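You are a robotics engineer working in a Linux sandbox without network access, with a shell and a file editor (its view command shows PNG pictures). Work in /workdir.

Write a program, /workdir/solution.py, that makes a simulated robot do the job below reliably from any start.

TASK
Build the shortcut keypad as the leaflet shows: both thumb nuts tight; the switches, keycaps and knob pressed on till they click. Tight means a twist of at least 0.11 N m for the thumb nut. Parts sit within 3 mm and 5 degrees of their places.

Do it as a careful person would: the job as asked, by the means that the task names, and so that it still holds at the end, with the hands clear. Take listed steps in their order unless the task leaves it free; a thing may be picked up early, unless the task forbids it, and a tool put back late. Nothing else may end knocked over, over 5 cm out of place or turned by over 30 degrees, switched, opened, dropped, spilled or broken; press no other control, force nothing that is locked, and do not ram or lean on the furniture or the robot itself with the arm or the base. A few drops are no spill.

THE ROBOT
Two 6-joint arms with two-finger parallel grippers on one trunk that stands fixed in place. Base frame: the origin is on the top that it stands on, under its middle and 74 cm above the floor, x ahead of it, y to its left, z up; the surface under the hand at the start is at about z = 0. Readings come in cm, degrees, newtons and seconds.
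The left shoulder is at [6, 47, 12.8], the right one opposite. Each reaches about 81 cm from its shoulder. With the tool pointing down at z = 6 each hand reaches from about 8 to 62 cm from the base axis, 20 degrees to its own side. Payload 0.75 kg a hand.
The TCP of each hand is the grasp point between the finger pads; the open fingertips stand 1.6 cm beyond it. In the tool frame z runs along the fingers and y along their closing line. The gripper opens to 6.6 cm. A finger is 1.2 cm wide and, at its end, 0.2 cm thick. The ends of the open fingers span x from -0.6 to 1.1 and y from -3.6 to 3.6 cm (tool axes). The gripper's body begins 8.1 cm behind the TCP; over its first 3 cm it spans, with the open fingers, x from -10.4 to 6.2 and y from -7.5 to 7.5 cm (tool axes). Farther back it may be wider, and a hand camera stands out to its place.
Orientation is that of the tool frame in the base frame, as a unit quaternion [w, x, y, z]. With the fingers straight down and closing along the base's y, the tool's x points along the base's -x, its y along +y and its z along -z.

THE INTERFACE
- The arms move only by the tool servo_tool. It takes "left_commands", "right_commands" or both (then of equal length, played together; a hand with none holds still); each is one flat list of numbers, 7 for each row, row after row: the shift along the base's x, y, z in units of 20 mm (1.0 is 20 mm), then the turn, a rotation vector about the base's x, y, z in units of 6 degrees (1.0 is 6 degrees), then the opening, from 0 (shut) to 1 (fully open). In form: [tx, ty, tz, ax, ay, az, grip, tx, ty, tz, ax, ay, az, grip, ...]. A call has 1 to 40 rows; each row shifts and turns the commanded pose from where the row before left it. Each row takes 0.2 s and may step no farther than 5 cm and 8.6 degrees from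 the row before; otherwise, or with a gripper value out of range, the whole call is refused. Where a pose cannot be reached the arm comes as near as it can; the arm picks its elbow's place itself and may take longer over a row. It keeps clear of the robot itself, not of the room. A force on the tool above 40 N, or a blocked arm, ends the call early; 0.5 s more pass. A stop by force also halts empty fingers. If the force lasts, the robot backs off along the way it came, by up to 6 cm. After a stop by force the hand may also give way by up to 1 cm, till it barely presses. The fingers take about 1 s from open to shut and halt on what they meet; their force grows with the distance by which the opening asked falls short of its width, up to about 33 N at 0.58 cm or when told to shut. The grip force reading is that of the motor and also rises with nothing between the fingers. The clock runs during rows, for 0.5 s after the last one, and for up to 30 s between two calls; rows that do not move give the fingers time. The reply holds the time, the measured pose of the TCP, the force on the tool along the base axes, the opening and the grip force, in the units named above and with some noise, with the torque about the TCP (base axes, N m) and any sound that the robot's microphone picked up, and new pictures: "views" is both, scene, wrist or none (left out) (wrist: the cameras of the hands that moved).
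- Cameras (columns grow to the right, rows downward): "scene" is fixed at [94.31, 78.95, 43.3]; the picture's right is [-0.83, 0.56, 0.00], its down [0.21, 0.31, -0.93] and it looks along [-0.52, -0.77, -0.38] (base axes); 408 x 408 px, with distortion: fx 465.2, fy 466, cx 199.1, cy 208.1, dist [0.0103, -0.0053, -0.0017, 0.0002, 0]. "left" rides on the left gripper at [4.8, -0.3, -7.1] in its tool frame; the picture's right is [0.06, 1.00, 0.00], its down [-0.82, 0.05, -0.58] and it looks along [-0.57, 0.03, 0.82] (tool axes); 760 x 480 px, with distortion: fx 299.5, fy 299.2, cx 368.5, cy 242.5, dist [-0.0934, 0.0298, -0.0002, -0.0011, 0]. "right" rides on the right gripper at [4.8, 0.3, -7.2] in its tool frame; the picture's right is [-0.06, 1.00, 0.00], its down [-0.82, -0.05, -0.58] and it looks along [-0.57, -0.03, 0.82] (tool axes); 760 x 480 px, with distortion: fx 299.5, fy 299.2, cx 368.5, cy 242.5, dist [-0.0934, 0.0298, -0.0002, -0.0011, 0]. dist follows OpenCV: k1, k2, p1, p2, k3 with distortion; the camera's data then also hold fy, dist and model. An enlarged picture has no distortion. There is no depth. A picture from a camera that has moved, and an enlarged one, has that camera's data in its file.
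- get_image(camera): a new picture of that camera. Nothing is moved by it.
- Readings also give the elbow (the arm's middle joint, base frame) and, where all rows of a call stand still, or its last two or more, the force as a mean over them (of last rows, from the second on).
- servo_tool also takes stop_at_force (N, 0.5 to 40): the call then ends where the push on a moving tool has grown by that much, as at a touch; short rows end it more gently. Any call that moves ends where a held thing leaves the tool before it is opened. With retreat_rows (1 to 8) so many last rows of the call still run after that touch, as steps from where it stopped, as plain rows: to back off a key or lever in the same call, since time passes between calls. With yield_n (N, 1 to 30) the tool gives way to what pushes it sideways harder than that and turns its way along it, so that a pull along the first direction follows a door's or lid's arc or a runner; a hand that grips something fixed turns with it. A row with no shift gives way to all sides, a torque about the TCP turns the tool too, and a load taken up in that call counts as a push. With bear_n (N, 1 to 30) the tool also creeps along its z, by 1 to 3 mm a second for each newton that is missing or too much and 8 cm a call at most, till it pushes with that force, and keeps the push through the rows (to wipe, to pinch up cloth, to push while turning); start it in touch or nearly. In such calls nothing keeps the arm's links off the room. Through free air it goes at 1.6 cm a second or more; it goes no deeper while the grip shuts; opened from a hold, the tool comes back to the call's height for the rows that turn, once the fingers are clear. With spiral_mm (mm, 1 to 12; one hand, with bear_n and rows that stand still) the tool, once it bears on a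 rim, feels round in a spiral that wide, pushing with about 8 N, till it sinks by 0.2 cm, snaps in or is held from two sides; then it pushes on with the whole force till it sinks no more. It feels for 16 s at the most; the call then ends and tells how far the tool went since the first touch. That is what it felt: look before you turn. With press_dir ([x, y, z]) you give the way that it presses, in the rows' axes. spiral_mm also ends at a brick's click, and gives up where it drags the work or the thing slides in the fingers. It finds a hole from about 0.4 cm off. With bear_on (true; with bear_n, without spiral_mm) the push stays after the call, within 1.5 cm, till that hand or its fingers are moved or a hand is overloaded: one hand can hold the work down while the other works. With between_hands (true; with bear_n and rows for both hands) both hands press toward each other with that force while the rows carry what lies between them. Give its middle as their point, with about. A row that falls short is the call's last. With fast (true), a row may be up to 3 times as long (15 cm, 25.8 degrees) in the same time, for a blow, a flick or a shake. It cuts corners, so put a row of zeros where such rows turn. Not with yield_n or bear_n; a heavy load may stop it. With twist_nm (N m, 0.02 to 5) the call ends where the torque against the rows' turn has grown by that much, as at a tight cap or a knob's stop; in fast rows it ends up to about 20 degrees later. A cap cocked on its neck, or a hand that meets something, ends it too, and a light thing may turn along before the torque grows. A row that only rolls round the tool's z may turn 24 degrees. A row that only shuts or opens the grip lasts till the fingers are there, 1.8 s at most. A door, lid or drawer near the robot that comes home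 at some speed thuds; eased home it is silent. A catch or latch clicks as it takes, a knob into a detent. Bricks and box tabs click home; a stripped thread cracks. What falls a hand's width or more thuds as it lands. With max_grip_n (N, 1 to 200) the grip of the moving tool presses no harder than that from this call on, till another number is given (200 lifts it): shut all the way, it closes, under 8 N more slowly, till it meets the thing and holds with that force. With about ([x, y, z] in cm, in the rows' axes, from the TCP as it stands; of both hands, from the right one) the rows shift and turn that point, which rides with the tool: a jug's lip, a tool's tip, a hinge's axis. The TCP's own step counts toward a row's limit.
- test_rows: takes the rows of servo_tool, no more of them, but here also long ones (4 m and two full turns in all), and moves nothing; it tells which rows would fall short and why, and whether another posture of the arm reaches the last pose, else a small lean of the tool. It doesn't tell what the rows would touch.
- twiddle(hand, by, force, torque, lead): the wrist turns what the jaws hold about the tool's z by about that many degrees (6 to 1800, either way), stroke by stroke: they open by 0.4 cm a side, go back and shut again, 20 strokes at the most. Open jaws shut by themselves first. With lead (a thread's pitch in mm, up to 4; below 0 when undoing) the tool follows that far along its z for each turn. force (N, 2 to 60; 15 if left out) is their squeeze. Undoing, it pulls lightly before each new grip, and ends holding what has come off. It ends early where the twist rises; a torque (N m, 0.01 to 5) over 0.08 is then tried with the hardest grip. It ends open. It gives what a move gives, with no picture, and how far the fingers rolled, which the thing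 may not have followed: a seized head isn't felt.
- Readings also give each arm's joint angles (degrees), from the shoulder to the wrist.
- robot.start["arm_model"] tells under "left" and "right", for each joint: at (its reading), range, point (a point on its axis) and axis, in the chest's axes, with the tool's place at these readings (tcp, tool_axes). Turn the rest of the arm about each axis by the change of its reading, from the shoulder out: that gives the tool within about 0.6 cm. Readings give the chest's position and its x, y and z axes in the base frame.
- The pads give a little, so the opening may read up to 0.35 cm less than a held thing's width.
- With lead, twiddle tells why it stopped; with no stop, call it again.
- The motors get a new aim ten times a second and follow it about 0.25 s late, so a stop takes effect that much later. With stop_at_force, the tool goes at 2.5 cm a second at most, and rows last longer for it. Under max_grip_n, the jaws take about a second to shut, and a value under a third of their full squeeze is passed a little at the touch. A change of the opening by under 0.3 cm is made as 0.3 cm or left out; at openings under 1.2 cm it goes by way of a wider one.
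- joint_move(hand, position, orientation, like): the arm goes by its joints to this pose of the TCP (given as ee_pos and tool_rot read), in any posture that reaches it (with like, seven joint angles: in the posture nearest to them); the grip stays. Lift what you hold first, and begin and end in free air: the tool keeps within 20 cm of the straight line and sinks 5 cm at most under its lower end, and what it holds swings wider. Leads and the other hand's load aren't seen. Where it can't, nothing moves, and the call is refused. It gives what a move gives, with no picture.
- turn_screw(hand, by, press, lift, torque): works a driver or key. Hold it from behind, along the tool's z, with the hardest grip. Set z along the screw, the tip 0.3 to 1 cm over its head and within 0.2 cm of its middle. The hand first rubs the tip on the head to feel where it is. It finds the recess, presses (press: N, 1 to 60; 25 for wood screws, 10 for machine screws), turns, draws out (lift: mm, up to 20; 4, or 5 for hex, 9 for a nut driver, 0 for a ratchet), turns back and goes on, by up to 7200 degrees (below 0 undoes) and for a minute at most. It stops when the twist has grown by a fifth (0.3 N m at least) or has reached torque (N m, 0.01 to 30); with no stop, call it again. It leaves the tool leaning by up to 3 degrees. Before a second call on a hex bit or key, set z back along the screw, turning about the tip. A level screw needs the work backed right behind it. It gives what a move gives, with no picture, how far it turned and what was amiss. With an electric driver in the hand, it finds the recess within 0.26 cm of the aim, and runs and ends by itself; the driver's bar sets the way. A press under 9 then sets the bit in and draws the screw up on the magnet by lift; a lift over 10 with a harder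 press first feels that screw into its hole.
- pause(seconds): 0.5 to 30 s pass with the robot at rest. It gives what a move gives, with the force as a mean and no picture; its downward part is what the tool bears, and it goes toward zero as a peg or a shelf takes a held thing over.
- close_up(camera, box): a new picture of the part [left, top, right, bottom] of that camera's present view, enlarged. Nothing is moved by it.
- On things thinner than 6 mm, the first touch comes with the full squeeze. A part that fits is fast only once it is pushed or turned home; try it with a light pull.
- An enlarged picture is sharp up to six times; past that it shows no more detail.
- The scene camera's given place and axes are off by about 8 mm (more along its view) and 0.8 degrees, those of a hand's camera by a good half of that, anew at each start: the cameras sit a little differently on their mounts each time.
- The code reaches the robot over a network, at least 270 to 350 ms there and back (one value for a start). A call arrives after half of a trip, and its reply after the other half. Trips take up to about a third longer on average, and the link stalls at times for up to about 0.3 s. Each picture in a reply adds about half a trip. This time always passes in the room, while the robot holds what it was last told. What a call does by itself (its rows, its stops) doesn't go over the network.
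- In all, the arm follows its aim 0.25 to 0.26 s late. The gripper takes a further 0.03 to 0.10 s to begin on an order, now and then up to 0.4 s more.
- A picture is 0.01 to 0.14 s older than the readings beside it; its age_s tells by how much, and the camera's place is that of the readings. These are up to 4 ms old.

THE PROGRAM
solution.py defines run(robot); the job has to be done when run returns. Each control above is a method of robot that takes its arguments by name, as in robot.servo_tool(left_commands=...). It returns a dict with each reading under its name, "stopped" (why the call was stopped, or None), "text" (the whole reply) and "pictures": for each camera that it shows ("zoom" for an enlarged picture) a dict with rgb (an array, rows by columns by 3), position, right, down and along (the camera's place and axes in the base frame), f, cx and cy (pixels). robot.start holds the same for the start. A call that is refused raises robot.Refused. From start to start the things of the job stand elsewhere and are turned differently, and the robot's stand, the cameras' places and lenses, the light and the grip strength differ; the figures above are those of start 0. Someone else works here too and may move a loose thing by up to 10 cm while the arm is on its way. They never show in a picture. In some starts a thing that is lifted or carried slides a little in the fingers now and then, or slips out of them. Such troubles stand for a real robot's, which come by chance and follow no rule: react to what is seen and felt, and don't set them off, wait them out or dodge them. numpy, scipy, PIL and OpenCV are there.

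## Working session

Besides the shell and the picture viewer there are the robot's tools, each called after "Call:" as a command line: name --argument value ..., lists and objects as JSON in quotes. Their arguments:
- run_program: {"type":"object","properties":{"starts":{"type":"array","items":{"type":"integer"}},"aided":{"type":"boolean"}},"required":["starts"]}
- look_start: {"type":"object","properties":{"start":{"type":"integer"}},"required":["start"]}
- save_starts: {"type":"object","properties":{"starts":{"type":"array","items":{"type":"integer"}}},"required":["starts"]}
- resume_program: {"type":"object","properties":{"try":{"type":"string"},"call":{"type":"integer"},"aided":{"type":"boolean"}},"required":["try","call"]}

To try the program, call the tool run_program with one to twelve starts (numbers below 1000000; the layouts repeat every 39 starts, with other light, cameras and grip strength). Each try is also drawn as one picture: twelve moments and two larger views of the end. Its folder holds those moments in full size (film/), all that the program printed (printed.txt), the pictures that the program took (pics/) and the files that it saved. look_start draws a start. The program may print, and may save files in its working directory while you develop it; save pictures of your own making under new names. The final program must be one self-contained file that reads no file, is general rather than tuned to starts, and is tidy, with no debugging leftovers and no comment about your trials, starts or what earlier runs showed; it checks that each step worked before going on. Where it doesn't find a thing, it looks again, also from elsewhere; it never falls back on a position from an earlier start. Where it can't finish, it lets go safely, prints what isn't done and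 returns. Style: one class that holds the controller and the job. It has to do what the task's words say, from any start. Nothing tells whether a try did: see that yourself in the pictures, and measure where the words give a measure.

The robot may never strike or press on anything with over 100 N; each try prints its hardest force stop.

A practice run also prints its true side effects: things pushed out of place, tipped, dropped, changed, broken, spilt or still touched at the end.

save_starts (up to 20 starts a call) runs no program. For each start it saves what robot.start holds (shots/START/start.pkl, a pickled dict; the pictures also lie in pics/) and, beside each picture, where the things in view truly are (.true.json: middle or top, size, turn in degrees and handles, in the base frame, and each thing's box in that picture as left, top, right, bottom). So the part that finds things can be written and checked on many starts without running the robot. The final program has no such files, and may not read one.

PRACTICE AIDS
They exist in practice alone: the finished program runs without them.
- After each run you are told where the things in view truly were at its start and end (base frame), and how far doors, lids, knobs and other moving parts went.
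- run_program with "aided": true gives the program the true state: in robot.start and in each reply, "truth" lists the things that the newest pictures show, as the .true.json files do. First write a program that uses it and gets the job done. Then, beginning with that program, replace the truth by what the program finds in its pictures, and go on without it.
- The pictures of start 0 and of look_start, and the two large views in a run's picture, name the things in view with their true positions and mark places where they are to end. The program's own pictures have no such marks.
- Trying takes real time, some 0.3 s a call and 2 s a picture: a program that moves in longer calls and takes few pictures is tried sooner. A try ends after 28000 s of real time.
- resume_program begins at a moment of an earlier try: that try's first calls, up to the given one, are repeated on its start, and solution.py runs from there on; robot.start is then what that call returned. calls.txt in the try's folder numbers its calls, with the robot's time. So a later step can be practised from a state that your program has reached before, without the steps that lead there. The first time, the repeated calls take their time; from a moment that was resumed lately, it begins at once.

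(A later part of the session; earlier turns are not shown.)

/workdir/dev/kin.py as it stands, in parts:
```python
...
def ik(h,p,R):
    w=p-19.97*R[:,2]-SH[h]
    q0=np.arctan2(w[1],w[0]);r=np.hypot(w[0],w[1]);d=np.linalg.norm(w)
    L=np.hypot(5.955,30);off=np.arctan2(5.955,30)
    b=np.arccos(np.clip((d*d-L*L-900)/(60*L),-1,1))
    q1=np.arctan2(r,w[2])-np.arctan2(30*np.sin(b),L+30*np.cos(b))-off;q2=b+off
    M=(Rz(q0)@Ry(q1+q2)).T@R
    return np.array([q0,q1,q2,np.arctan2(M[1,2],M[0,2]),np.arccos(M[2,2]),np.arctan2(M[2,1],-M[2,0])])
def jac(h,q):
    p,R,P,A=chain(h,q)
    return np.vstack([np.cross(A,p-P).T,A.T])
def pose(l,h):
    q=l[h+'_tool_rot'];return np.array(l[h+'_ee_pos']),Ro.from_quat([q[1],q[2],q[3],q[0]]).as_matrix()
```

View /workdir/dev/m.png

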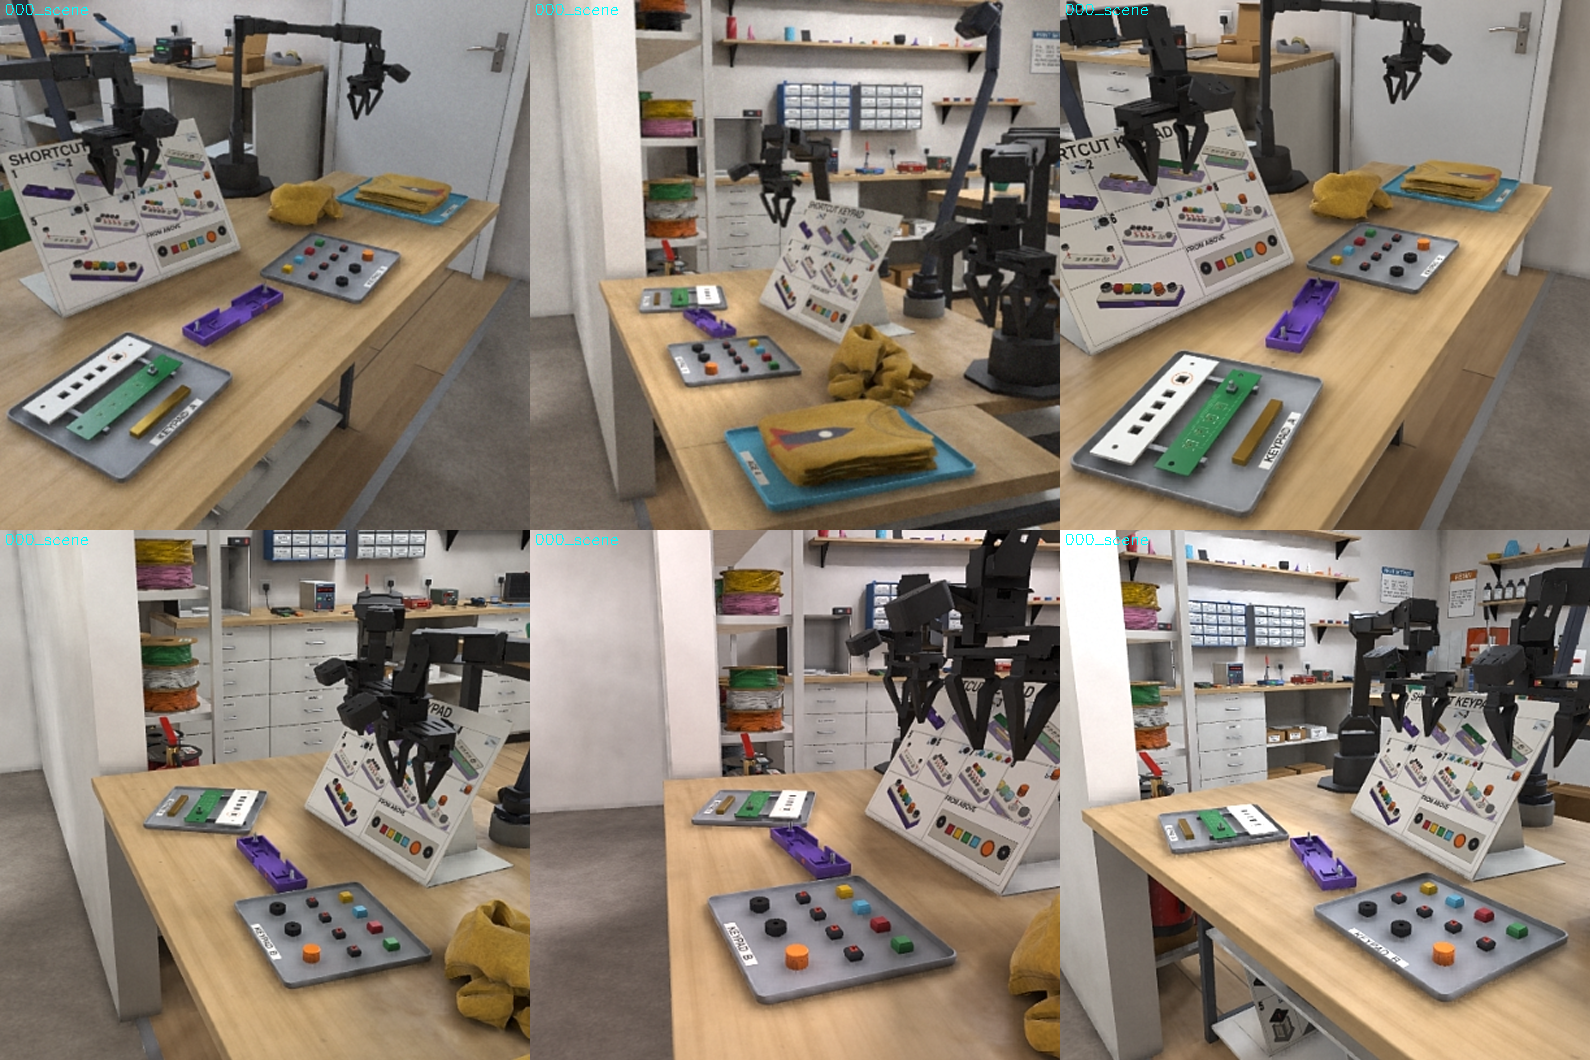

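```bash
cd /workdir/dev; cat > k1.py <<'E'
from kin import *
np.set_printoptions(precision=2,suppress=True,linewidth=200)
import glob
for f in glob.glob('../runs/00[45]*/log.pkl'):
  L=[l for l in pickle.load(open(f,'rb')) if 'pic' not in l]
  for h in('right','left'):
    D=[];T=[]
    for l in L:
        if l['hand']!=h: continue
        qm=ik(h,*pose(l,h));qc=ik(h,*l['cmd']);J=jac(h,qm);J[:3]/=100
        d=(qc-qm+np.pi)%(2*np.pi)-np.pi
        if abs(d).max()>.08: continue
        D.append(d);T.append(J.T@np.r_[l[h+'_contact_force'],l[h+'_moment']])
    if len(D)<5: continue
    D,T=np.array(D),np.array(T)
    print(f,h,len(D))
    for j in range(6):
        A=np.c_[D[:,j],np.ones(len(D))];c=np.linalg.lstsq(A,T[:,j],rcond=None)[0];print('  ',j,c,'res',(A@c-T[:,j]).std().round(3),'tau sd',T[:,j].std().round(3),'range deg',np.degrees(np.percentile(D[:,j],[0,10,90,100])))
    if len(D)>25 and '005' in f: print(np.c_[np.degrees(D),T])
E
python3 k1.py; python3 -c "
import pickle
L=pickle.load(open('../runs/005_start1/log.pkl','rb'));print([l for l in L if 'pic' not in l][3]['text'][:1500]); print(L[0].keys())"
```

```text
../runs/005_start1/log.pkl right 50
   0 [1.73 0.02] res 0.408 tau sd 0.408 range deg [-0.89 -0.69  0.81  1.34]
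   1 [-10.74   0.32] res 0.875 tau sd 0.893 range deg [-1.75 -1.21  1.08  1.52]
   2 [-92.52   0.1 ] res 2.362 tau sd 2.501 range deg [-1.15 -0.53  0.71  1.68]
   3 [-2.45  0.06] res 0.181 tau sd 0.186 range deg [-1.33 -1.17  1.82  2.33]
   4 [-0.52 -0.2 ] res 1.559 tau sd 1.559 range deg [-2.74 -1.41 -0.24  0.34]
   5 [0.3 0. ] res 0.033 tau sd 0.033 range deg [-2.34 -2.1   0.97  1.95]
[[-0.03  0.    0.27 -0.24 -0.18 -0.18  0.34 -0.7  -0.7   0.16 -0.13  0.03]
 [ 0.18 -0.55 -0.15 -0.43 -0.51  0.07  0.18  0.36 -2.89  0.08 -1.98  0.03]
 [ 0.76 -0.44  0.17 -1.24 -1.34  0.88  0.12  1.32  1.8   0.1   0.37  0.01]
 [ 0.6   0.05  1.21 -1.15 -2.68  0.68  0.41  0.4   2.55  0.17  1.37  0.02]
 [ 0.09  0.14  0.    0.24 -0.25  0.26 -0.17 -0.3  -2.46 -0.05 -1.36 -0.  ]
 [-0.34  0.11  0.29  1.15 -1.39 -0.45  0.18  1.19  2.3   0.05  0.81 -0.04]
 [-0.76  1.52  0.11  1.18 -1.27 -1.05  0.08 -1.2  -1.   -0.03  0.11  0.  ]
 [-0.67  0.74  0.27  1.79 -0.57 -2.12 -0.16 -0.92 -1.8   0.27 -0.56 -0.01]
 [-0.53  1.   -0.26  1.24 -0.6  -0.96 -0.26  1.13  3.57 -0.04  1.8   0.02]
 [-0.89  0.94 -0.12  1.21 -0.62 -1.35  0.31  1.08  3.38  0.2   1.77  0.01]
 [-0.66  0.98  0.22  1.94 -0.44 -2.1  -0.16 -1.23 -1.42  0.22 -0.27  0.02]
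 [-0.22  1.07 -0.84  1.13  0.1  -0.63 -0.98  1.27  3.59 -0.29  2.15 -0.  ]
 [-0.41 -0.72 -0.21  1.57 -0.47 -1.17 -0.31 -0.17 -2.92  0.19 -2.06 -0.03]
 [-0.29 -1.05 -0.09  0.99 -0.34 -0.77 -0.2   0.32 -3.04 -0.05 -2.57  0.01]
 [-0.31 -1.01  0.45  1.07 -1.28 -0.85 -0.45 -0.3  -3.28 -0.17 -1.97 -0.01]
 [-0.59 -0.97  0.68  1.21 -1.41 -1.22 -0.13  0.03 -3.17 -0.06 -1.98 -0.02]
 [-0.74  1.04 -0.09  1.16 -0.95 -1.31  0.57  0.52  2.56  0.37  1.41  0.06]
 [-0.47  0.9  -0.31  1.15 -0.65 -1.02 -0.21  0.53  2.95 -0.04  1.67 -0.01]
 [-0.6  -1.45  0.77  1.22 -1.24 -1.2   0.35  0.15 -3.03  0.24 -2.03  0.07]
 [-0.65 -1.19  0.79  1.08 -1.41 -1.05  0.19  0.05 -3.2   0.09 -2.05  0.05]
 [-0.14  0.94 -0.45  1.09 -0.62 -0.61 -0.24  0.38  2.55 -0.05  1.43 -0.02]
 [-0.41 -1.    0.29  1.11 -0.98 -0.72 -0.4   1.48  1.34 -0.14 -0.   -0.03]
 [-0.53  0.89  0.38  1.12 -1.15 -0.92 -0.22 -1.09 -1.25 -0.12 -0.16 -0.02]
 [-0.57  1.22  0.04  1.2  -0.88 -1.08 -0.42 -1.3  -1.31 -0.21 -0.14 -0.05]
 [-0.58 -1.01 -0.53  1.19 -0.63 -1.02 -0.03  1.84  1.05  0.01 -0.34 -0.01]
 [-0.57 -0.79 -0.54  1.2  -0.42 -1.39  0.32  0.96 -1.06  0.05 -1.   -0.03]
 [-0.56 -0.7  -0.45  1.15 -0.54 -0.66 -0.01  1.84  1.35  0.03 -0.11 -0.02]
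 [-0.47 -0.63 -0.08  1.24 -0.93 -0.56 -0.04  1.72  2.02  0.04  0.41 -0.01]
 [-0.52 -0.68  0.07  1.14 -1.09 -0.93  0.11  0.85  0.23 -0.01 -0.12 -0.01]
 [-0.7  -0.81  0.31  1.79 -0.83 -1.64  0.03  0.32 -2.72  0.14 -1.8  -0.03]
 [-0.26  1.02 -0.25  1.2  -0.87 -0.85 -0.38  0.15  2.41 -0.08  1.6   0.03]
 [-0.34  1.14 -0.4   0.95 -0.72 -0.35 -0.71  0.02  2.23 -0.09  1.48 -0.04]
 [-0.8  -1.09  0.42  1.4  -1.07 -1.31  0.27  0.06 -3.02  0.07 -1.97  0.02]
 [-0.69  1.25 -0.55  2.04 -0.4  -2.26  0.99  0.41  3.04 -0.26  2.19 -0.03]
 [-0.39 -0.76  0.01  2.02 -0.42 -2.14 -0.93  0.9  -2.12 -0.08 -1.57 -0.08]
 [-0.6   1.31 -0.59  1.07  0.13 -1.85  1.02  0.48  2.58 -0.11  1.39  0.05]
 [-0.28  1.03 -0.01  1.8  -0.78 -1.74  0.45  0.95  3.19 -0.32  1.79 -0.02]
 [-0.18  0.52  0.56  2.33 -1.47 -1.87  0.79  1.14  3.59 -0.4   2.59 -0.06]
 [-0.45  0.82  0.75  2.28 -1.21 -2.21  0.2  -2.35 -1.79  0.32 -0.29 -0.02]
 [-0.59 -1.63  0.64  1.67 -0.53 -2.34 -0.23  0.53 -3.1   0.37 -2.59  0.03]
 [ 0.14  1.05 -1.15  0.28  0.34 -0.56 -0.59  1.49  3.76 -0.15  2.41  0.05]
 [ 0.48 -1.45 -0.25 -0.21 -0.08  0.18 -0.24 -0.5  -3.69 -0.14 -2.69  0.01]
 [ 0.37 -1.75  0.58 -1.05 -1.14  0.53  0.08  1.08 -0.19  0.04 -0.84  0.05]
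 [ 0.48 -0.38  1.68 -1.33 -2.74  0.56  0.23  0.95  3.4   0.08  2.33  0.  ]
 [ 0.45 -1.36  0.71 -0.73 -2.06  0.33  0.16 -1.02 -2.8   0.36 -1.69  0.02]
 [ 1.25  0.44  0.28 -1.29 -1.    1.92  0.36 -0.14 -2.64  0.38 -1.88  0.01]
 [ 1.25  0.49  0.22 -1.17 -1.1   1.86  0.24  0.04 -1.78  0.3  -1.31  0.05]
 [ 1.27  0.49  0.22 -1.05 -1.22  1.83  0.11  0.26 -1.07  0.14 -1.17  0.02]
 [ 1.27  0.55  0.16 -1.17 -1.22  1.77  0.25 -0.01 -2.16  0.08 -1.24 -0.07]
 [ 1.34  0.61  0.15 -1.17 -1.27  1.95 -0.23  0.7   0.33 -0.16 -0.57  0.01]]
../runs/005_start1/log.pkl left 16
   0 [-15.94  -0.13] res 0.404 tau sd 0.41 range deg [-0.71 -0.41  0.17  0.26]
   1 [46.15  0.57] res 0.826 tau sd 1.113 range deg [-1.46 -1.2   1.18  1.29]
   2 [-138.52   -0.62] res 2.593 tau sd 3.283 range deg [-2.48 -2.15  0.03  0.14]
   3 [-3.85 -0.  ] res 0.149 tau sd 0.152 range deg [-0.88 -0.09  0.88  1.11]
   4 [49.33  1.  ] res 1.843 tau sd 1.935 range deg [-1.08 -0.9   0.89  1.08]
   5 [-0.14 -0.  ] res 0.028 tau sd 0.028 range deg [-0.76 -0.49  0.34  0.42]
t: 10.5
left_ee_pos: [33.61, 25.0, 26.06]
left_tool_rot: [-0.003, 0.002, 1.0, 0.004]
left_contact_force: [-0.5, 1.3, -1.0]
left_mean force: [-1.05, 0.91, -0.45]
left_moment: [-0.06, -0.01, 0.01]
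left_opening: 6.6
left_finger_force: 0.0
left_joint angles: [38.6, -0.6, 0.0, 84.5, -0.1, 96.6, 38.4]
left_elbow: [10.38, 43.49, 42.91]
right_ee_pos: [40.69, -28.19, 14.66]
right_tool_rot: [-0.009, -0.706, 0.708, 0.013]
right_contact_force: [-7.8, -3.0, -2.1]
right_mean force: [-8.66, -3.99, -2.62]
right_moment: [0.11, -0.25, -0.02]
right_opening: 6.6
right_finger_force: 0.0
right_joint angles: [27.9, 9.3, 0.0, 93.9, 1.1, 78.2, -62.1]
right_elbow: [15.5, -42.01, 41.51]
right joints allow a turn about the tool's z of: [230.0, -110.0]
chest position: [-0.0, 0.02, 12.79]
chest axes: [[1.0, 0.0, 0.0], [0.0, 1.0, 0.0], [0.0, 0.0, 1.0]]
dict_keys(['stopped', 'text', 't', 'left_ee_pos', 'left_tool_rot', 'left_contact_force', 'left_mean force', 'left_moment', 'left_opening', 'left_finger_force', 'left_joint angles', 'left_elbow', 'right_ee_pos', 'right_tool_rot', 'right_contact_force', 'right_mean force', 'right_moment', 'right_opening', 'right_finger_force', 'right_joint angles', 'right_elbow', "right joints allow a turn about the tool's z of", 'chest position', 'chest axes', 'truth', 'hand', 'cmd'])Traceback (most recent call last):
  File "/workdir/dev/k1.py", line 9, in <module>
    if l['hand']!=h: continue
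       ~^^^^^^^^
KeyError: 'hand'
```

```bash
cd /workdir/dev; cat > k2.py <<'E'
from kin import *
np.set_printoptions(precision=2,suppress=True,linewidth=200)
L=[l for l in pickle.load(open('../runs/005_start1/log.pkl','rb')) if 'pic' not in l]
for h in('right','left'):
  for w in (0,.01,.03,.1,.2,.3,.5,1,3):
    A=[];B=[];A2=[];B2=[]
    for l in L:
        if l['hand']!=h: continue
        qm=ik(h,*pose(l,h));qc=ik(h,*l['cmd']);J=jac(h,qm);J[:3]/=100
        d=(qc-qm+np.pi)%(2*np.pi)-np.pi
        Jw=J.copy();Jw[3:]*=w
        P=np.linalg.solve(Jw@Jw.T+1e-3*np.eye(6),Jw)
        A.append(np.c_[P[:3]*d,P[:3]]);B.append(l[h+'_contact_force'])
    A=np.vstack(A);B=np.concatenate(B);c=np.linalg.lstsq(A,B,rcond=None)[0];print(h,w,c,(A@c-B).std().round(2),B.std().round(2))
E
python3 k2.py; cat ../runs/004_start0/printed.txt | cut -c1-200 | head -70
```

```text
right 0 [ -95.36  -84.86 -266.19 -108.67 -179.07   -0.     -0.41   -0.71    2.53    1.48   -5.59   -0.  ] 4.14 5.16
right 0.01 [ -81.7   -84.8  -242.13 -174.65 -175.95 -670.08   -1.05   -0.22    1.72    2.37   -4.67    0.11] 4.13 5.16
right 0.03 [ -50.75  -95.36 -105.97 -155.18 -112.84 -121.59   -1.63    1.36    0.48    2.87   -1.16    1.2 ] 4.17 5.16
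right 0.1 [  35.22 -101.31  -24.32   11.46   20.86  -20.77   -0.29    2.6     1.92   -1.01    2.17    0.54] 3.97 5.16
right 0.2 [-22.92 -96.75 -27.57  45.    40.11  20.27  -0.48   0.42   0.1   -2.83   0.19   0.76] 3.87 5.16
right 0.3 [-47.91 -95.47 -29.    30.67  44.16  34.06  -0.86  -0.57  -0.87  -2.17  -0.74   1.08] 3.84 5.16
right 0.5 [-62.45 -94.75 -29.94  20.29  46.37  42.19  -1.14  -1.18  -1.49  -1.63  -1.32   1.33] 3.82 5.16
right 1 [-68.87 -94.43 -30.38  15.39  47.34  45.82  -1.27  -1.46  -1.77  -1.37  -1.58   1.45] 3.82 5.16
right 3 [-70.8  -94.33 -30.52  13.89  47.64  46.92  -1.31  -1.55  -1.86  -1.29  -1.66   1.49] 3.81 5.16
left 0 [ -57.1   -90.99 -434.49  -86.61 -339.35    0.      1.58    0.49   -4.36   -4.36    0.32    0.  ] 3.85 7.07
left 0.01 [-111.09 -102.06 -380.93 -201.11 -322.76 -233.29   -2.3     2.53   -6.25  -13.59    4.31   98.89] 3.77 7.07
left 0.03 [-140.56 -124.62 -169.5  -243.77 -211.55   38.72   -0.16    5.24   -1.48   -8.89    7.5     8.69] 3.87 7.07
left 0.1 [  68.91 -163.12    1.    771.08  -72.94   81.46    4.27    6.61    6.24  -10.8     6.6    -3.72] 3.7 7.07
left 0.2 [  90.85 -167.88   16.77 1031.49  -46.64  -10.92    5.5     7.32    7.8   -10.82    6.92   -5.48] 3.46 7.07
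left 0.3 [  71.89 -167.33   18.13  929.37  -41.89  -23.      5.02    6.54    7.2    -9.51    6.08   -5.09] 3.43 7.07
left 0.5 [  60.41 -166.77   18.63  863.74  -39.46  -27.47    4.68    5.94    6.68   -8.69    5.46   -4.79] 3.41 7.07
left 1 [  55.39 -166.48   18.82  834.39  -38.44  -29.04    4.52    5.65    6.42   -8.32    5.16   -4.65] 3.41 7.07
left 3 [  53.9  -166.39   18.87  825.56  -38.14  -29.47    4.47    5.56    6.34   -8.21    5.07   -4.61] 3.4 7.07
right t 1.9 cmd [ 40. -10.  21.] err [-0.1   0.16 -0.94] [-0.9  0.9  0. ] F [-2.1, -2.3, -4.6] M [0.01, -0.07, -0.04] [47.6, 32.7, 0.0, 47.3, 0.1, 101.3, 47.5] None
t: 1.9
left_ee_pos: [29.07, 30.08, 30.13]
left_tool_rot: [-0.003, 0.0, 1.0, 0.003]
left_contact_force: [1.2, -0.9, 2.7]
left_moment: [0.08, 0.17, 0.0]
left_opening: 6.61
left_finger_force: 0.1
left_joint angles: [36.2, -12.1, 0.0, 89.2, 0.1, 103.4, 36.1]
left_elbow: [5.61, 47.3, 43.41]
right_ee_pos: [39.9, -9.84, 20.06]
right_tool_rot: [-0.008, 0.0, 1.0, -0.008]
right_contact_force: [-2.1, -2.3, -4.6]
right_moment: [0.01, -0.07, -0.04]
right_opening: 6.61
right_finger_force: 0.0
right_joint angles: [47.6, 32.7, 0.0, 47.3, 0.1, 101.3, 47.5]
right_elbow: [20.31, -31.31, 34.81]
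right joints allow a turn about the tool's z of: [120.0, -220.0]
chest position: [-0.01, -0.0, 12.82]
chest axes: [[1.0, 0.0, 0.0], [0.0, 1.0, 0.0], [0.0, 0.0, 1.0]]
right t 3.8 cmd [ 42. -20.  14.] err [-0.13  0.02 -0.53] [-0.5  1.1  0.1] F [10.1, 7.9, 1.5] M [-0.2, 0.11, 0.03] [36.9, 20.0, 0.0, 80.7, 0.3, 80.6, 36.6] None
right t 5.1 cmd [ 42. -20.  14.] err [-0.14 -0.02 -0.57] [-0.5  1.1  0.1] F [9.3, 7.4, 0.5] M [-0.2, 0.1, 0.03] [36.8, 19.9, 0.0, 80.9, 0.3, 80.4, 36.6] None
right t 6.2 cmd [ 42. -20.  14.] err [-0.15 -0.03 -0.57] [-0.5  1.1  0.1] F [9.0, 7.4, 0.1] M [-0.16, 0.1, 0.01] [36.8, 19.9, 0.0, 80.9, 0.3, 80.4, 36.6] None
right t 7.2 cmd [ 42. -20.  14.] err [-0.14 -0.06 -0.61] [-0.5  1.1  0.1] F [10.3, 8.0, 1.2] M [-0.15, 0.11, -0.02] [36.8, 19.8, 0.0, 81.0, 0.3, 80.3, 36.6] None
right t 10.6 cmd [ 47. -20.  12.] err [-0.38 -0.05  0.59] [-0.2  2.2 -0.1] F [-10.3, -7.2, -1.4] M [0.16, -0.08, -0.03] [33.2, 28.7, 0.0, 68.4, 1.0, 84.8, -69.9] None
right t 14.1 cmd [ 47. -20.  12.] err [-0.03 -0.24 -0.37] [0.1 1.2 0.1] F [7.9, 5.9, 1.6] M [-0.03, 0.22, 0.01] [32.8, 28.7, 0.0, 70.3, 0.8, 82.0, 19.6] None
right t 17.4 cmd [ 47. -20.  12.] err [-0.22 -0.31 -0.6 ] [-1.8  0.4  0.2] F [3.5, 2.6, -0.6] M [-0.01, 0.15, 0.01] [33.7, 28.6, 0.0, 70.8, -1.2, 81.9, 110.6] None
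right t 19.1 cmd [ 50. -20.   7.] err [-0.72 -0.3   0.49] [-1.3 -0.5  0.2] F [-10.4, -6.2, -1.2] M [-0.06, 0.2, -0.05] [32.2, 34.1, 0.0, 69.1, -1.2, 77.1, 109.2] None
right t 20.5 cmd [ 50.1 -20.    7. ] err [-0.55 -0.16  0.48] [-0.9 -0.8  0.2] F [-10.7, -6.3, -0.8] M [0.12, -0.1, 0.0] [32.1, 34.5, 0.0, 68.4, -1.2, 77.0, 109.2] None
right t 21.6 cmd [ 50.2 -20.    7. ] err [-0.52 -0.14  0.5 ] [-1.  -0.8  0.2] F [-11.4, -5.6, -1.2] M [0.16, -0.17, -0.01] [32.1, 34.7, 0.0, 68.0, -1.2, 77.1, 109.1] None
right t 22.7 cmd [ 50.3 -20.    7. ] err [-0.54 -0.12  0.54] [-0.9 -0.8  0.2] F [-12.1, -7.6, -1.3] M [0.15, -0.15, 0.01] [32.0, 34.9, 0.0, 67.6, -1.2, 77.3, 109.1] None
right t 23.8 cmd [ 50.4 -20.    7. ] err [-0.51 -0.15  0.52] [-0.9 -0.8  0.2] F [-11.4, -6.4, -2.0] M [0.18, -0.2, -0.02] [31.9, 35.0, 0.0, 67.4, -1.2, 77.4, 109.0] None
right t 24.9 cmd [ 50.5 -20.    7. ] err [-0.48 -0.1   0.48] [-0.9 -0.8  0.2] F [-11.6, -6.6, -0.3] M [0.15, -0.19, -0.04] [31.9, 35.3, 0.0, 67.0, -1.2, 77.5, 109.0] None
right t 25.9 cmd [ 50.6 -20.    7. ] err [-0.45 -0.09  0.55] [-1.  -0.8  0.2] F [-12.0, -6.9, -2.2] M [0.17, -0.14, -0.03] [31.8, 35.6, 0.0, 66.4, -1.2, 77.8, 108.9] None
right t 27.0 cmd [ 50.5 -20.    7. ] err [-0.33 -0.09  0.55] [-1.  -0.8  0.2] F [-6.7, -4.6, -0.3] M [0.06, 0.0, 0.0] [31.8, 35.6, 0.0, 66.3, -1.2, 77.9, 108.9] None
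right t 28.1 cmd [ 50.4 -20.    7. ] err [-0.23 -0.09  0.54] [-1.  -0.8  0.2] F [1.9, 1.5, 3.3] M [-0.05, 0.14, 0.05] [31.8, 35.6, 0.0, 66.3, -1.2, 77.8, 108.9] None
right t 29.2 cmd [ 50.3 -20.    7. ] err [-0.27 -0.18  0.26] [-1.1 -0.6  0.2] F [5.4, 4.3, 3.0] M [-0.11, 0.2, 0.04] [31.8, 35.6, 0.0, 66.9, -1.2, 77.6, 108.9] None
right t 30.2 cmd [ 50.2 -20.    7. ] err [-0.27 -0.23  0.1 ] [-1.3 -0.3  0.2] F [6.2, 3.9, 2.8] M [-0.1, 0.21, 0.04] [31.8, 35.6, 0.0, 67.2, -1.2, 77.5, 108.9] None
right t 31.3 cmd [ 50.1 -20.    7. ] err [-0.24 -0.28  0.01] [-1.3 -0.1  0.2] F [6.5, 3.5, 1.9] M [-0.12, 0.19, 0.03] [31.8, 35.6, 0.0, 67.4, -1.2, 77.5, 108.9] None
right t 32.4 cmd [ 50. -20.   7.] err [-0.23 -0.31 -0.16] [-1.5 -0.   0.1] F [7.2, 5.0, 1.1] M [-0.09, 0.19, 0.0] [31.9, 35.6, 0.0, 67.7, -1.2, 77.3, 109.0] None
right t 33.4 cmd [ 49.9 -20.    7. ] err [-0.14 -0.3  -0.16] [-1.5 -0.   0.1] F [5.7, 3.3, 1.5] M [-0.14, 0.1, 0.02] [31.9, 35.6, 0.0, 67.7, -1.2, 77.3, 109.0] None
right t 34.5 cmd [ 49.8 -20.    7. ] err [-0.14 -0.36 -0.29] [-1.5  0.2  0.1] F [8.1, 4.5, 0.8] M [-0.16, 0.16, -0.02] [31.9, 35.6, 0.0, 68.0, -1.2, 77.3, 109.0] None
right t 35.6 cmd [ 50. -20.   7.] err [-0.35 -0.36 -0.29] [-1.5  0.2  0.2] F [-2.4, -1.9, -0.8] M [0.02, -0.05, 0.04] [31.9, 35.6, 0.0, 68.0, -1.2, 77.3, 109.0] None
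right t 36.6 cmd [ 50.  -19.9   7. ] err [-0.33 -0.44 -0.26] [-1.6  0.1  0.2] F [-4.3, -3.0, -1.5] M [-0.01, -0.07, 0.02] [31.9, 35.6, 0.0, 67.9, -1.2, 77.3, 109.0] None
right t 37.7 cmd [ 50.  -19.8   7. ] err [-0.24 -0.42 -0.08] [-1.4 -0.1  0.2] F [-7.8, -5.8, -2.9] M [0.07, -0.22, 0.01] [31.9, 35.6, 0.0, 67.6, -1.2, 77.4, 109.0] None
right t 38.8 cmd [ 50.  -19.7   7. ] err [-0.29 -0.43 -0.06] [-1.4 -0.2  0.2] F [-7.4, -5.4, -1.7] M [0.04, -0.17, -0.01] [32.0, 35.6, 0.0, 67.5, -1.2, 77.4, 109.1] None
right t 39.9 cmd [ 50.  -19.6   7. ] err [-0.27 -0.38  0.11] [-1.3 -0.3  0.1] F [-9.1, -6.4, -3.5] M [0.1, -0.23, 0.04] [32.1, 35.6, 0.0, 67.2, -1.2, 77.6, 109.2] None
right t 40.9 cmd [ 50.  -19.5   7. ] err [-0.29 -0.43  0.12] [-1.3 -0.3  0.1] F [-8.0, -5.6, -1.1] M [0.02, -0.12, 0.03] [32.2, 35.6, 0.0, 67.2, -1.2, 77.7, 109.3] None
right t 42.0 cmd [ 50.  -19.4   7. ] err [-0.32 -0.43  0.12] [-1.3 -0.3  0.1] F [-7.8, -6.1, -2.0] M [0.05, -0.12, 0.03] [32.3, 35.6, 0.0, 67.1, -1.2, 77.7, 109.4] None
right t 43.1 cmd [ 50.  -19.5   7. ] err [-0.31 -0.31  0.15] [-1.2 -0.4  0.1] F [-9.2, -6.8, -1.5] M [0.09, -0.15, 0.01] [32.4, 35.6, 0.0, 67.0, -1.2, 77.7, 109.4] None
right t 44.2 cmd [ 50.  -19.6   7. ] err [-0.3  -0.21  0.15] [-1.2 -0.4  0.1] F [1.1, 0.4, 1.3] M [-0.08, 0.05, 0.01] [32.4, 35.7, 0.0, 67.0, -1.2, 77.7, 109.4] None
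right t 45.3 cmd [ 50.  -19.7   7. ] err [-0.31 -0.12  0.14] [-1.2 -0.4  0.2] F [-0.2, 0.1, 0.0] M [-0.04, 0.05, 0.02] [32.3, 35.7, 0.0, 67.0, -1.2, 77.7, 109.4] None
right t 46.4 cmd [ 50.  -19.8   7. ] err [-0.31 -0.05  0.11] [-1.3 -0.3  0.2] F [5.7, 5.1, 3.1] M [-0.1, 0.16, -0.02] [32.3, 35.7, 0.0, 67.1, -1.2, 77.7, 109.3] None
right t 47.5 cmd [ 50.  -19.9   7. ] err [-0.25 -0.06  0.1 ] [-1.3 -0.3  0.2] F [2.7, 2.0, 1.6] M [-0.07, 0.05, -0.01] [32.2, 35.6, 0.0, 67.1, -1.2, 77.6, 109.2] None
right t 48.6 cmd [ 50. -20.   7.] err [-0.28  0.01  0.06] [-1.3 -0.1  0.2] F [5.5, 3.1, 1.5] M [-0.14, 0.12, -0.01] [32.2, 35.6, 0.0, 67.2, -1.2, 77.6, 109.2] None
right t 49.7 cmd [ 50.  -20.1   7. ] err [-0.31 -0.11 -0.08] [-1.5 -0.   0.2] F [7.5, 5.9, 1.2] M [-0.11, 0.18, -0.04] [32.0, 35.6, 0.0, 67.5, -1.2, 77.6, 109.0] None
right t 50.8 cmd [ 50.  -20.2   7. ] err [-0.37 -0.06 -0.25] [-1.5  0.2  0.2] F [7.6, 4.6, 1.4] M [-0.13, 0.2, -0.02] [32.0, 35.6, 0.0, 67.9, -1.2, 77.4, 109.0] None
right t 51.8 cmd [ 50. -20.   7.] err [-0.37 -0.27 -0.25] [-1.5  0.2  0.2] F [-0.1, 0.3, -1.1] M [-0.01, -0.04, 0.01] [32.0, 35.6, 0.0, 67.9, -1.2, 77.4, 109.0] None
right t 52.9 cmd [ 50.  -20.    7.1] err [-0.36 -0.27 -0.34] [-1.5  0.2  0.2] F [0.0, 0.2, -1.2] M [0.0, -0.07, -0.01] [32.0, 35.6, 0.0, 67.9, -1.2, 77.4, 109.0] None
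right t 54.0 cmd [ 50.  -20.    7.2] err [-0.36 -0.27 -0.43] [-1.5 -0.   0.2] F [-0.3, 0.3, -1.1] M [0.1, -0.17, 0.0] [31.9, 35.6, 0.0, 67.9, -1.2, 77.4, 109.0] None
right t 55.0 cmd [ 50.  -20.    7.3] err [-0.39 -0.29 -0.51] [-1.6  0.1  0.2] F [-0.6, -1.2, -2.2] M [0.12, -0.21, -0.02] [31.9, 35.6, 0.0, 67.9, -1.2, 77.5, 109.0] None
right t 56.3 cmd [ 50.  -20.    7.4] err [-0.44 -0.32 -0.56] [-1.7  0.3  0.2] F [-4.8, -2.9, -2.6] M [0.11, -0.2, 0.02] [31.9, 35.6, 0.0, 67.8, -1.2, 77.8, 109.0] None
right t 57.4 cmd [ 50.  -20.    7.5] err [-0.44 -0.32 -0.62] [-1.7  0.3  0.2] F [-4.5, -2.4, -2.6] M [0.1, -0.18, 0.03] [31.9, 35.6, 0.0, 67.7, -1.2, 77.9, 109.0] None
right t 58.4 cmd [ 50.  -20.    7.6] err [-0.45 -0.34 -0.65] [-1.7  0.5  0.2] F [-5.5, -3.5, -3.9] M [0.07, -0.21, -0.01] [31.9, 35.6, 0.0, 67.6, -1.2, 78.1, 109.0] None
right t 59.5 cmd [ 50.  -20.    7.5] err [-0.39 -0.28 -0.45] [-1.6  0.2  0.2] F [-5.7, -3.6, -3.1] M [0.05, -0.14, 0.04] [31.9, 35.5, 0.0, 67.4, -1.2, 78.1, 109.0] None
right t 60.6 cmd [ 50.  -20.    7.4] err [-0.38 -0.27 -0.32] [-1.6  0.2  0.2] F [0.9, 0.4, -0.3] M [-0.15, 0.16, 0.03] [31.9, 35.5, 0.0, 67.4, -1.2, 78.1, 109.0] None
right t 61.7 cmd [ 50.  -20.    7.3] err [-0.36 -0.26 -0.21] [-1.5  0.2  0.2] F [1.1, 1.3, 0.4] M [-0.09, 0.18, 0.01] [31.9, 35.5, 0.0, 67.4, -1.2, 78.0, 109.0] None
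right t 62.8 cmd [ 50.  -20.    7.2] err [-0.27 -0.21 -0.1 ] [-1.5 -0.   0.2] F [2.4, 1.3, 1.3] M [-0.15, 0.19, -0.02] [31.9, 35.5, 0.0, 67.4, -1.2, 77.8, 109.0] None
right t 63.9 cmd [ 50.  -20.    7.1] err [-0.27 -0.21  0.  ] [-1.5 -0.   0.2] F [2.0, 1.5, 0.8] M [-0.12, 0.16, 0.01] [32.0, 35.5, 0.0, 67.4, -1.2, 77.8, 109.0] None
```

```bash
cd /workdir/dev; python3 - <<'E'
import pickle,numpy as np
for s in (0,3,7,20):
    st=pickle.load(open(f'../shots/{s}/start.pkl','rb'))
    print(st['chest position'],st['left_tool_rot'],st['right_tool_rot'],st['left_ee_pos'],st['right_ee_pos'])
    if s in(0,):print(st['arm_model']['left']); print({k:v for k,v in st['pictures']['left'].items() if k!='rgb'})
    print([j['point'] for j in st['arm_model']['right']['joints']][:2] if 'joints' in st['arm_model']['right'] else st['arm_model']['right'].keys())
L=pickle.load(open('../runs/005_start1/log.pkl','rb'))
print([(l['hand'],l[l['hand']+'_opening']) for l in L if 'pic' not in l][44:51])
print([{k:v for k,v in l['pic'].items() if k!='rgb'} for l in L if l.get('tag')=='zoom'][0])
E
grep -n "grip\|zoom" ../runs/005_start1/solution.py | tail; cat ../runs/005_start1/calls.txt | head -8 | cut -c1-200
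```

```text
[-0.01, -0.0, 12.82] [-0.003, 0.0, 1.0, 0.003] [-0.003, 0.001, 1.0, -0.007] [29.08, 30.08, 30.14] [28.98, -1.99, 21.16]
{'at': [36.21, -12.08, 0.01, 89.15, 0.06, 103.44, 36.14], 'range': [[-175.0, 175.0], [-104.0, 70.0], [0.0, 0.0], [2.0, 178.0], [-175.0, 175.0], [-105.0, 126.0], [-175.0, 175.0]], 'point': [[6.0, 47.0, -4.8], [6.0, 47.0, 0.0], [6.0, 47.0, 0.0], [5.63, 47.27, 30.59], [21.36, 35.75, 35.06], [29.22, 30.0, 37.3], [29.14, 30.04, 26.83]], 'axis': [[0.0, 0.0, -1.0], [0.5907, 0.8069, 0.0], [0.0, 0.0, 0.0], [0.5907, 0.8069, 0.0], [-0.7864, 0.5757, -0.2239], [0.5909, 0.8067, -0.001], [0.0077, -0.0044, 1.0]], 'slides': [False, False, False, False, False, False, False], 'tcp': [29.08, 30.09, 17.33], 'tool_axes': [[-1.0, 0.0005, 0.0069], [0.0006, 1.0, 0.0044], [-0.0069, 0.0044, -1.0]]}
{'position': array([24.42, 29.75, 37.24]), 'right': array([-0.0576,  0.9983,  0.0057]), 'down': array([0.8209, 0.0441, 0.5694]), 'along': array([ 0.5682,  0.0375, -0.822 ]), 'f': 299.5, 'cx': 368.5, 'cy': 242.5, 'fy': 299.2, 'dist': array([-0.0934,  0.0298, -0.0002, -0.0011,  0.    ]), 'model': 'radial', 'age_s': 0.018}
dict_keys(['at', 'range', 'point', 'axis', 'slides', 'tcp', 'tool_axes'])
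[-0.0, 0.0, 12.8] [-0.014, 0.0, 1.0, -0.012] [-0.003, 0.0, 1.0, -0.005] [31.82, 72.57, 19.99] [26.9, -10.83, 21.36]
dict_keys(['at', 'range', 'point', 'axis', 'slides', 'tcp', 'tool_axes'])
[0.01, -0.01, 12.8] [-0.003, 0.002, 1.0, 0.005] [-0.004, -0.001, 1.0, -0.005] [32.5, 14.18, 23.38] [33.29, -11.99, 21.28]
dict_keys(['at', 'range', 'point', 'axis', 'slides', 'tcp', 'tool_axes'])
[0.01, 0.0, 12.8] [-0.004, 0.001, 1.0, 0.004] [-0.003, 0.0, 1.0, -0.003] [35.91, 21.46, 21.33] [26.5, -11.9, 21.38]
dict_keys(['at', 'range', 'point', 'axis', 'slides', 'tcp', 'tool_axes'])
[('right', 6.6), ('right', 6.6), ('right', 4.99), ('right', 3.3), ('right', 1.69), ('right', 0.0), ('left', 6.6)]
{'position': array([ 46.8 , -19.56,  15.86]), 'right': array([ 0.9979, -0.0604, -0.0223]), 'down': array([-0.0547, -0.9779,  0.2016]), 'along': array([-0.034 , -0.2   , -0.9792]), 'f': 659.4, 'cx': 350.9, 'cy': 572.8, 'age_s': 0.027}
65:    go([47,-33,7],-90,25,'A'); s.shot(h,'zoom',[230,50,530,250])
69:    go([44,-10,7],-90,25,'case'); s.shot(h,'zoom',[230,50,530,250])
73:    go([44,-12,7],90,0,'case'); s.shot(h,'zoom',[230,50,530,250])
77:        go([30,-45,10],0,0,None,grip=g,n=4); s.shot(h,'fing')
78:    s.shot(h,'zoom',[290,140,450,260])
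85:        go([p[0],p[1],5],0,0,'B'); s.shot(h,'zoom',[300,130,460,260])
86:        go([p[0]+3,p[1],5],0,0,'B'); s.shot(h,'zoom',[300,50,460,180])
87:    go([44,26,5],0,-25,'B'); s.shot(h,'zoom',[280,60,480,260])
88:    go([50,26,5],0,-25,'B'); s.shot(h,'zoom',[280,60,480,260])
90:    go([44,7,7],-90,-15,'case'); s.shot(h,'zoom',[230,50,530,250])
1 1.7 s servo_tool
2 4.4 s servo_tool
3 4.8 s get_image
4 7.5 s servo_tool
5 7.8 s get_image
6 10.5 s servo_tool
7 10.9 s get_image
8 15.8 s servo_tool
```

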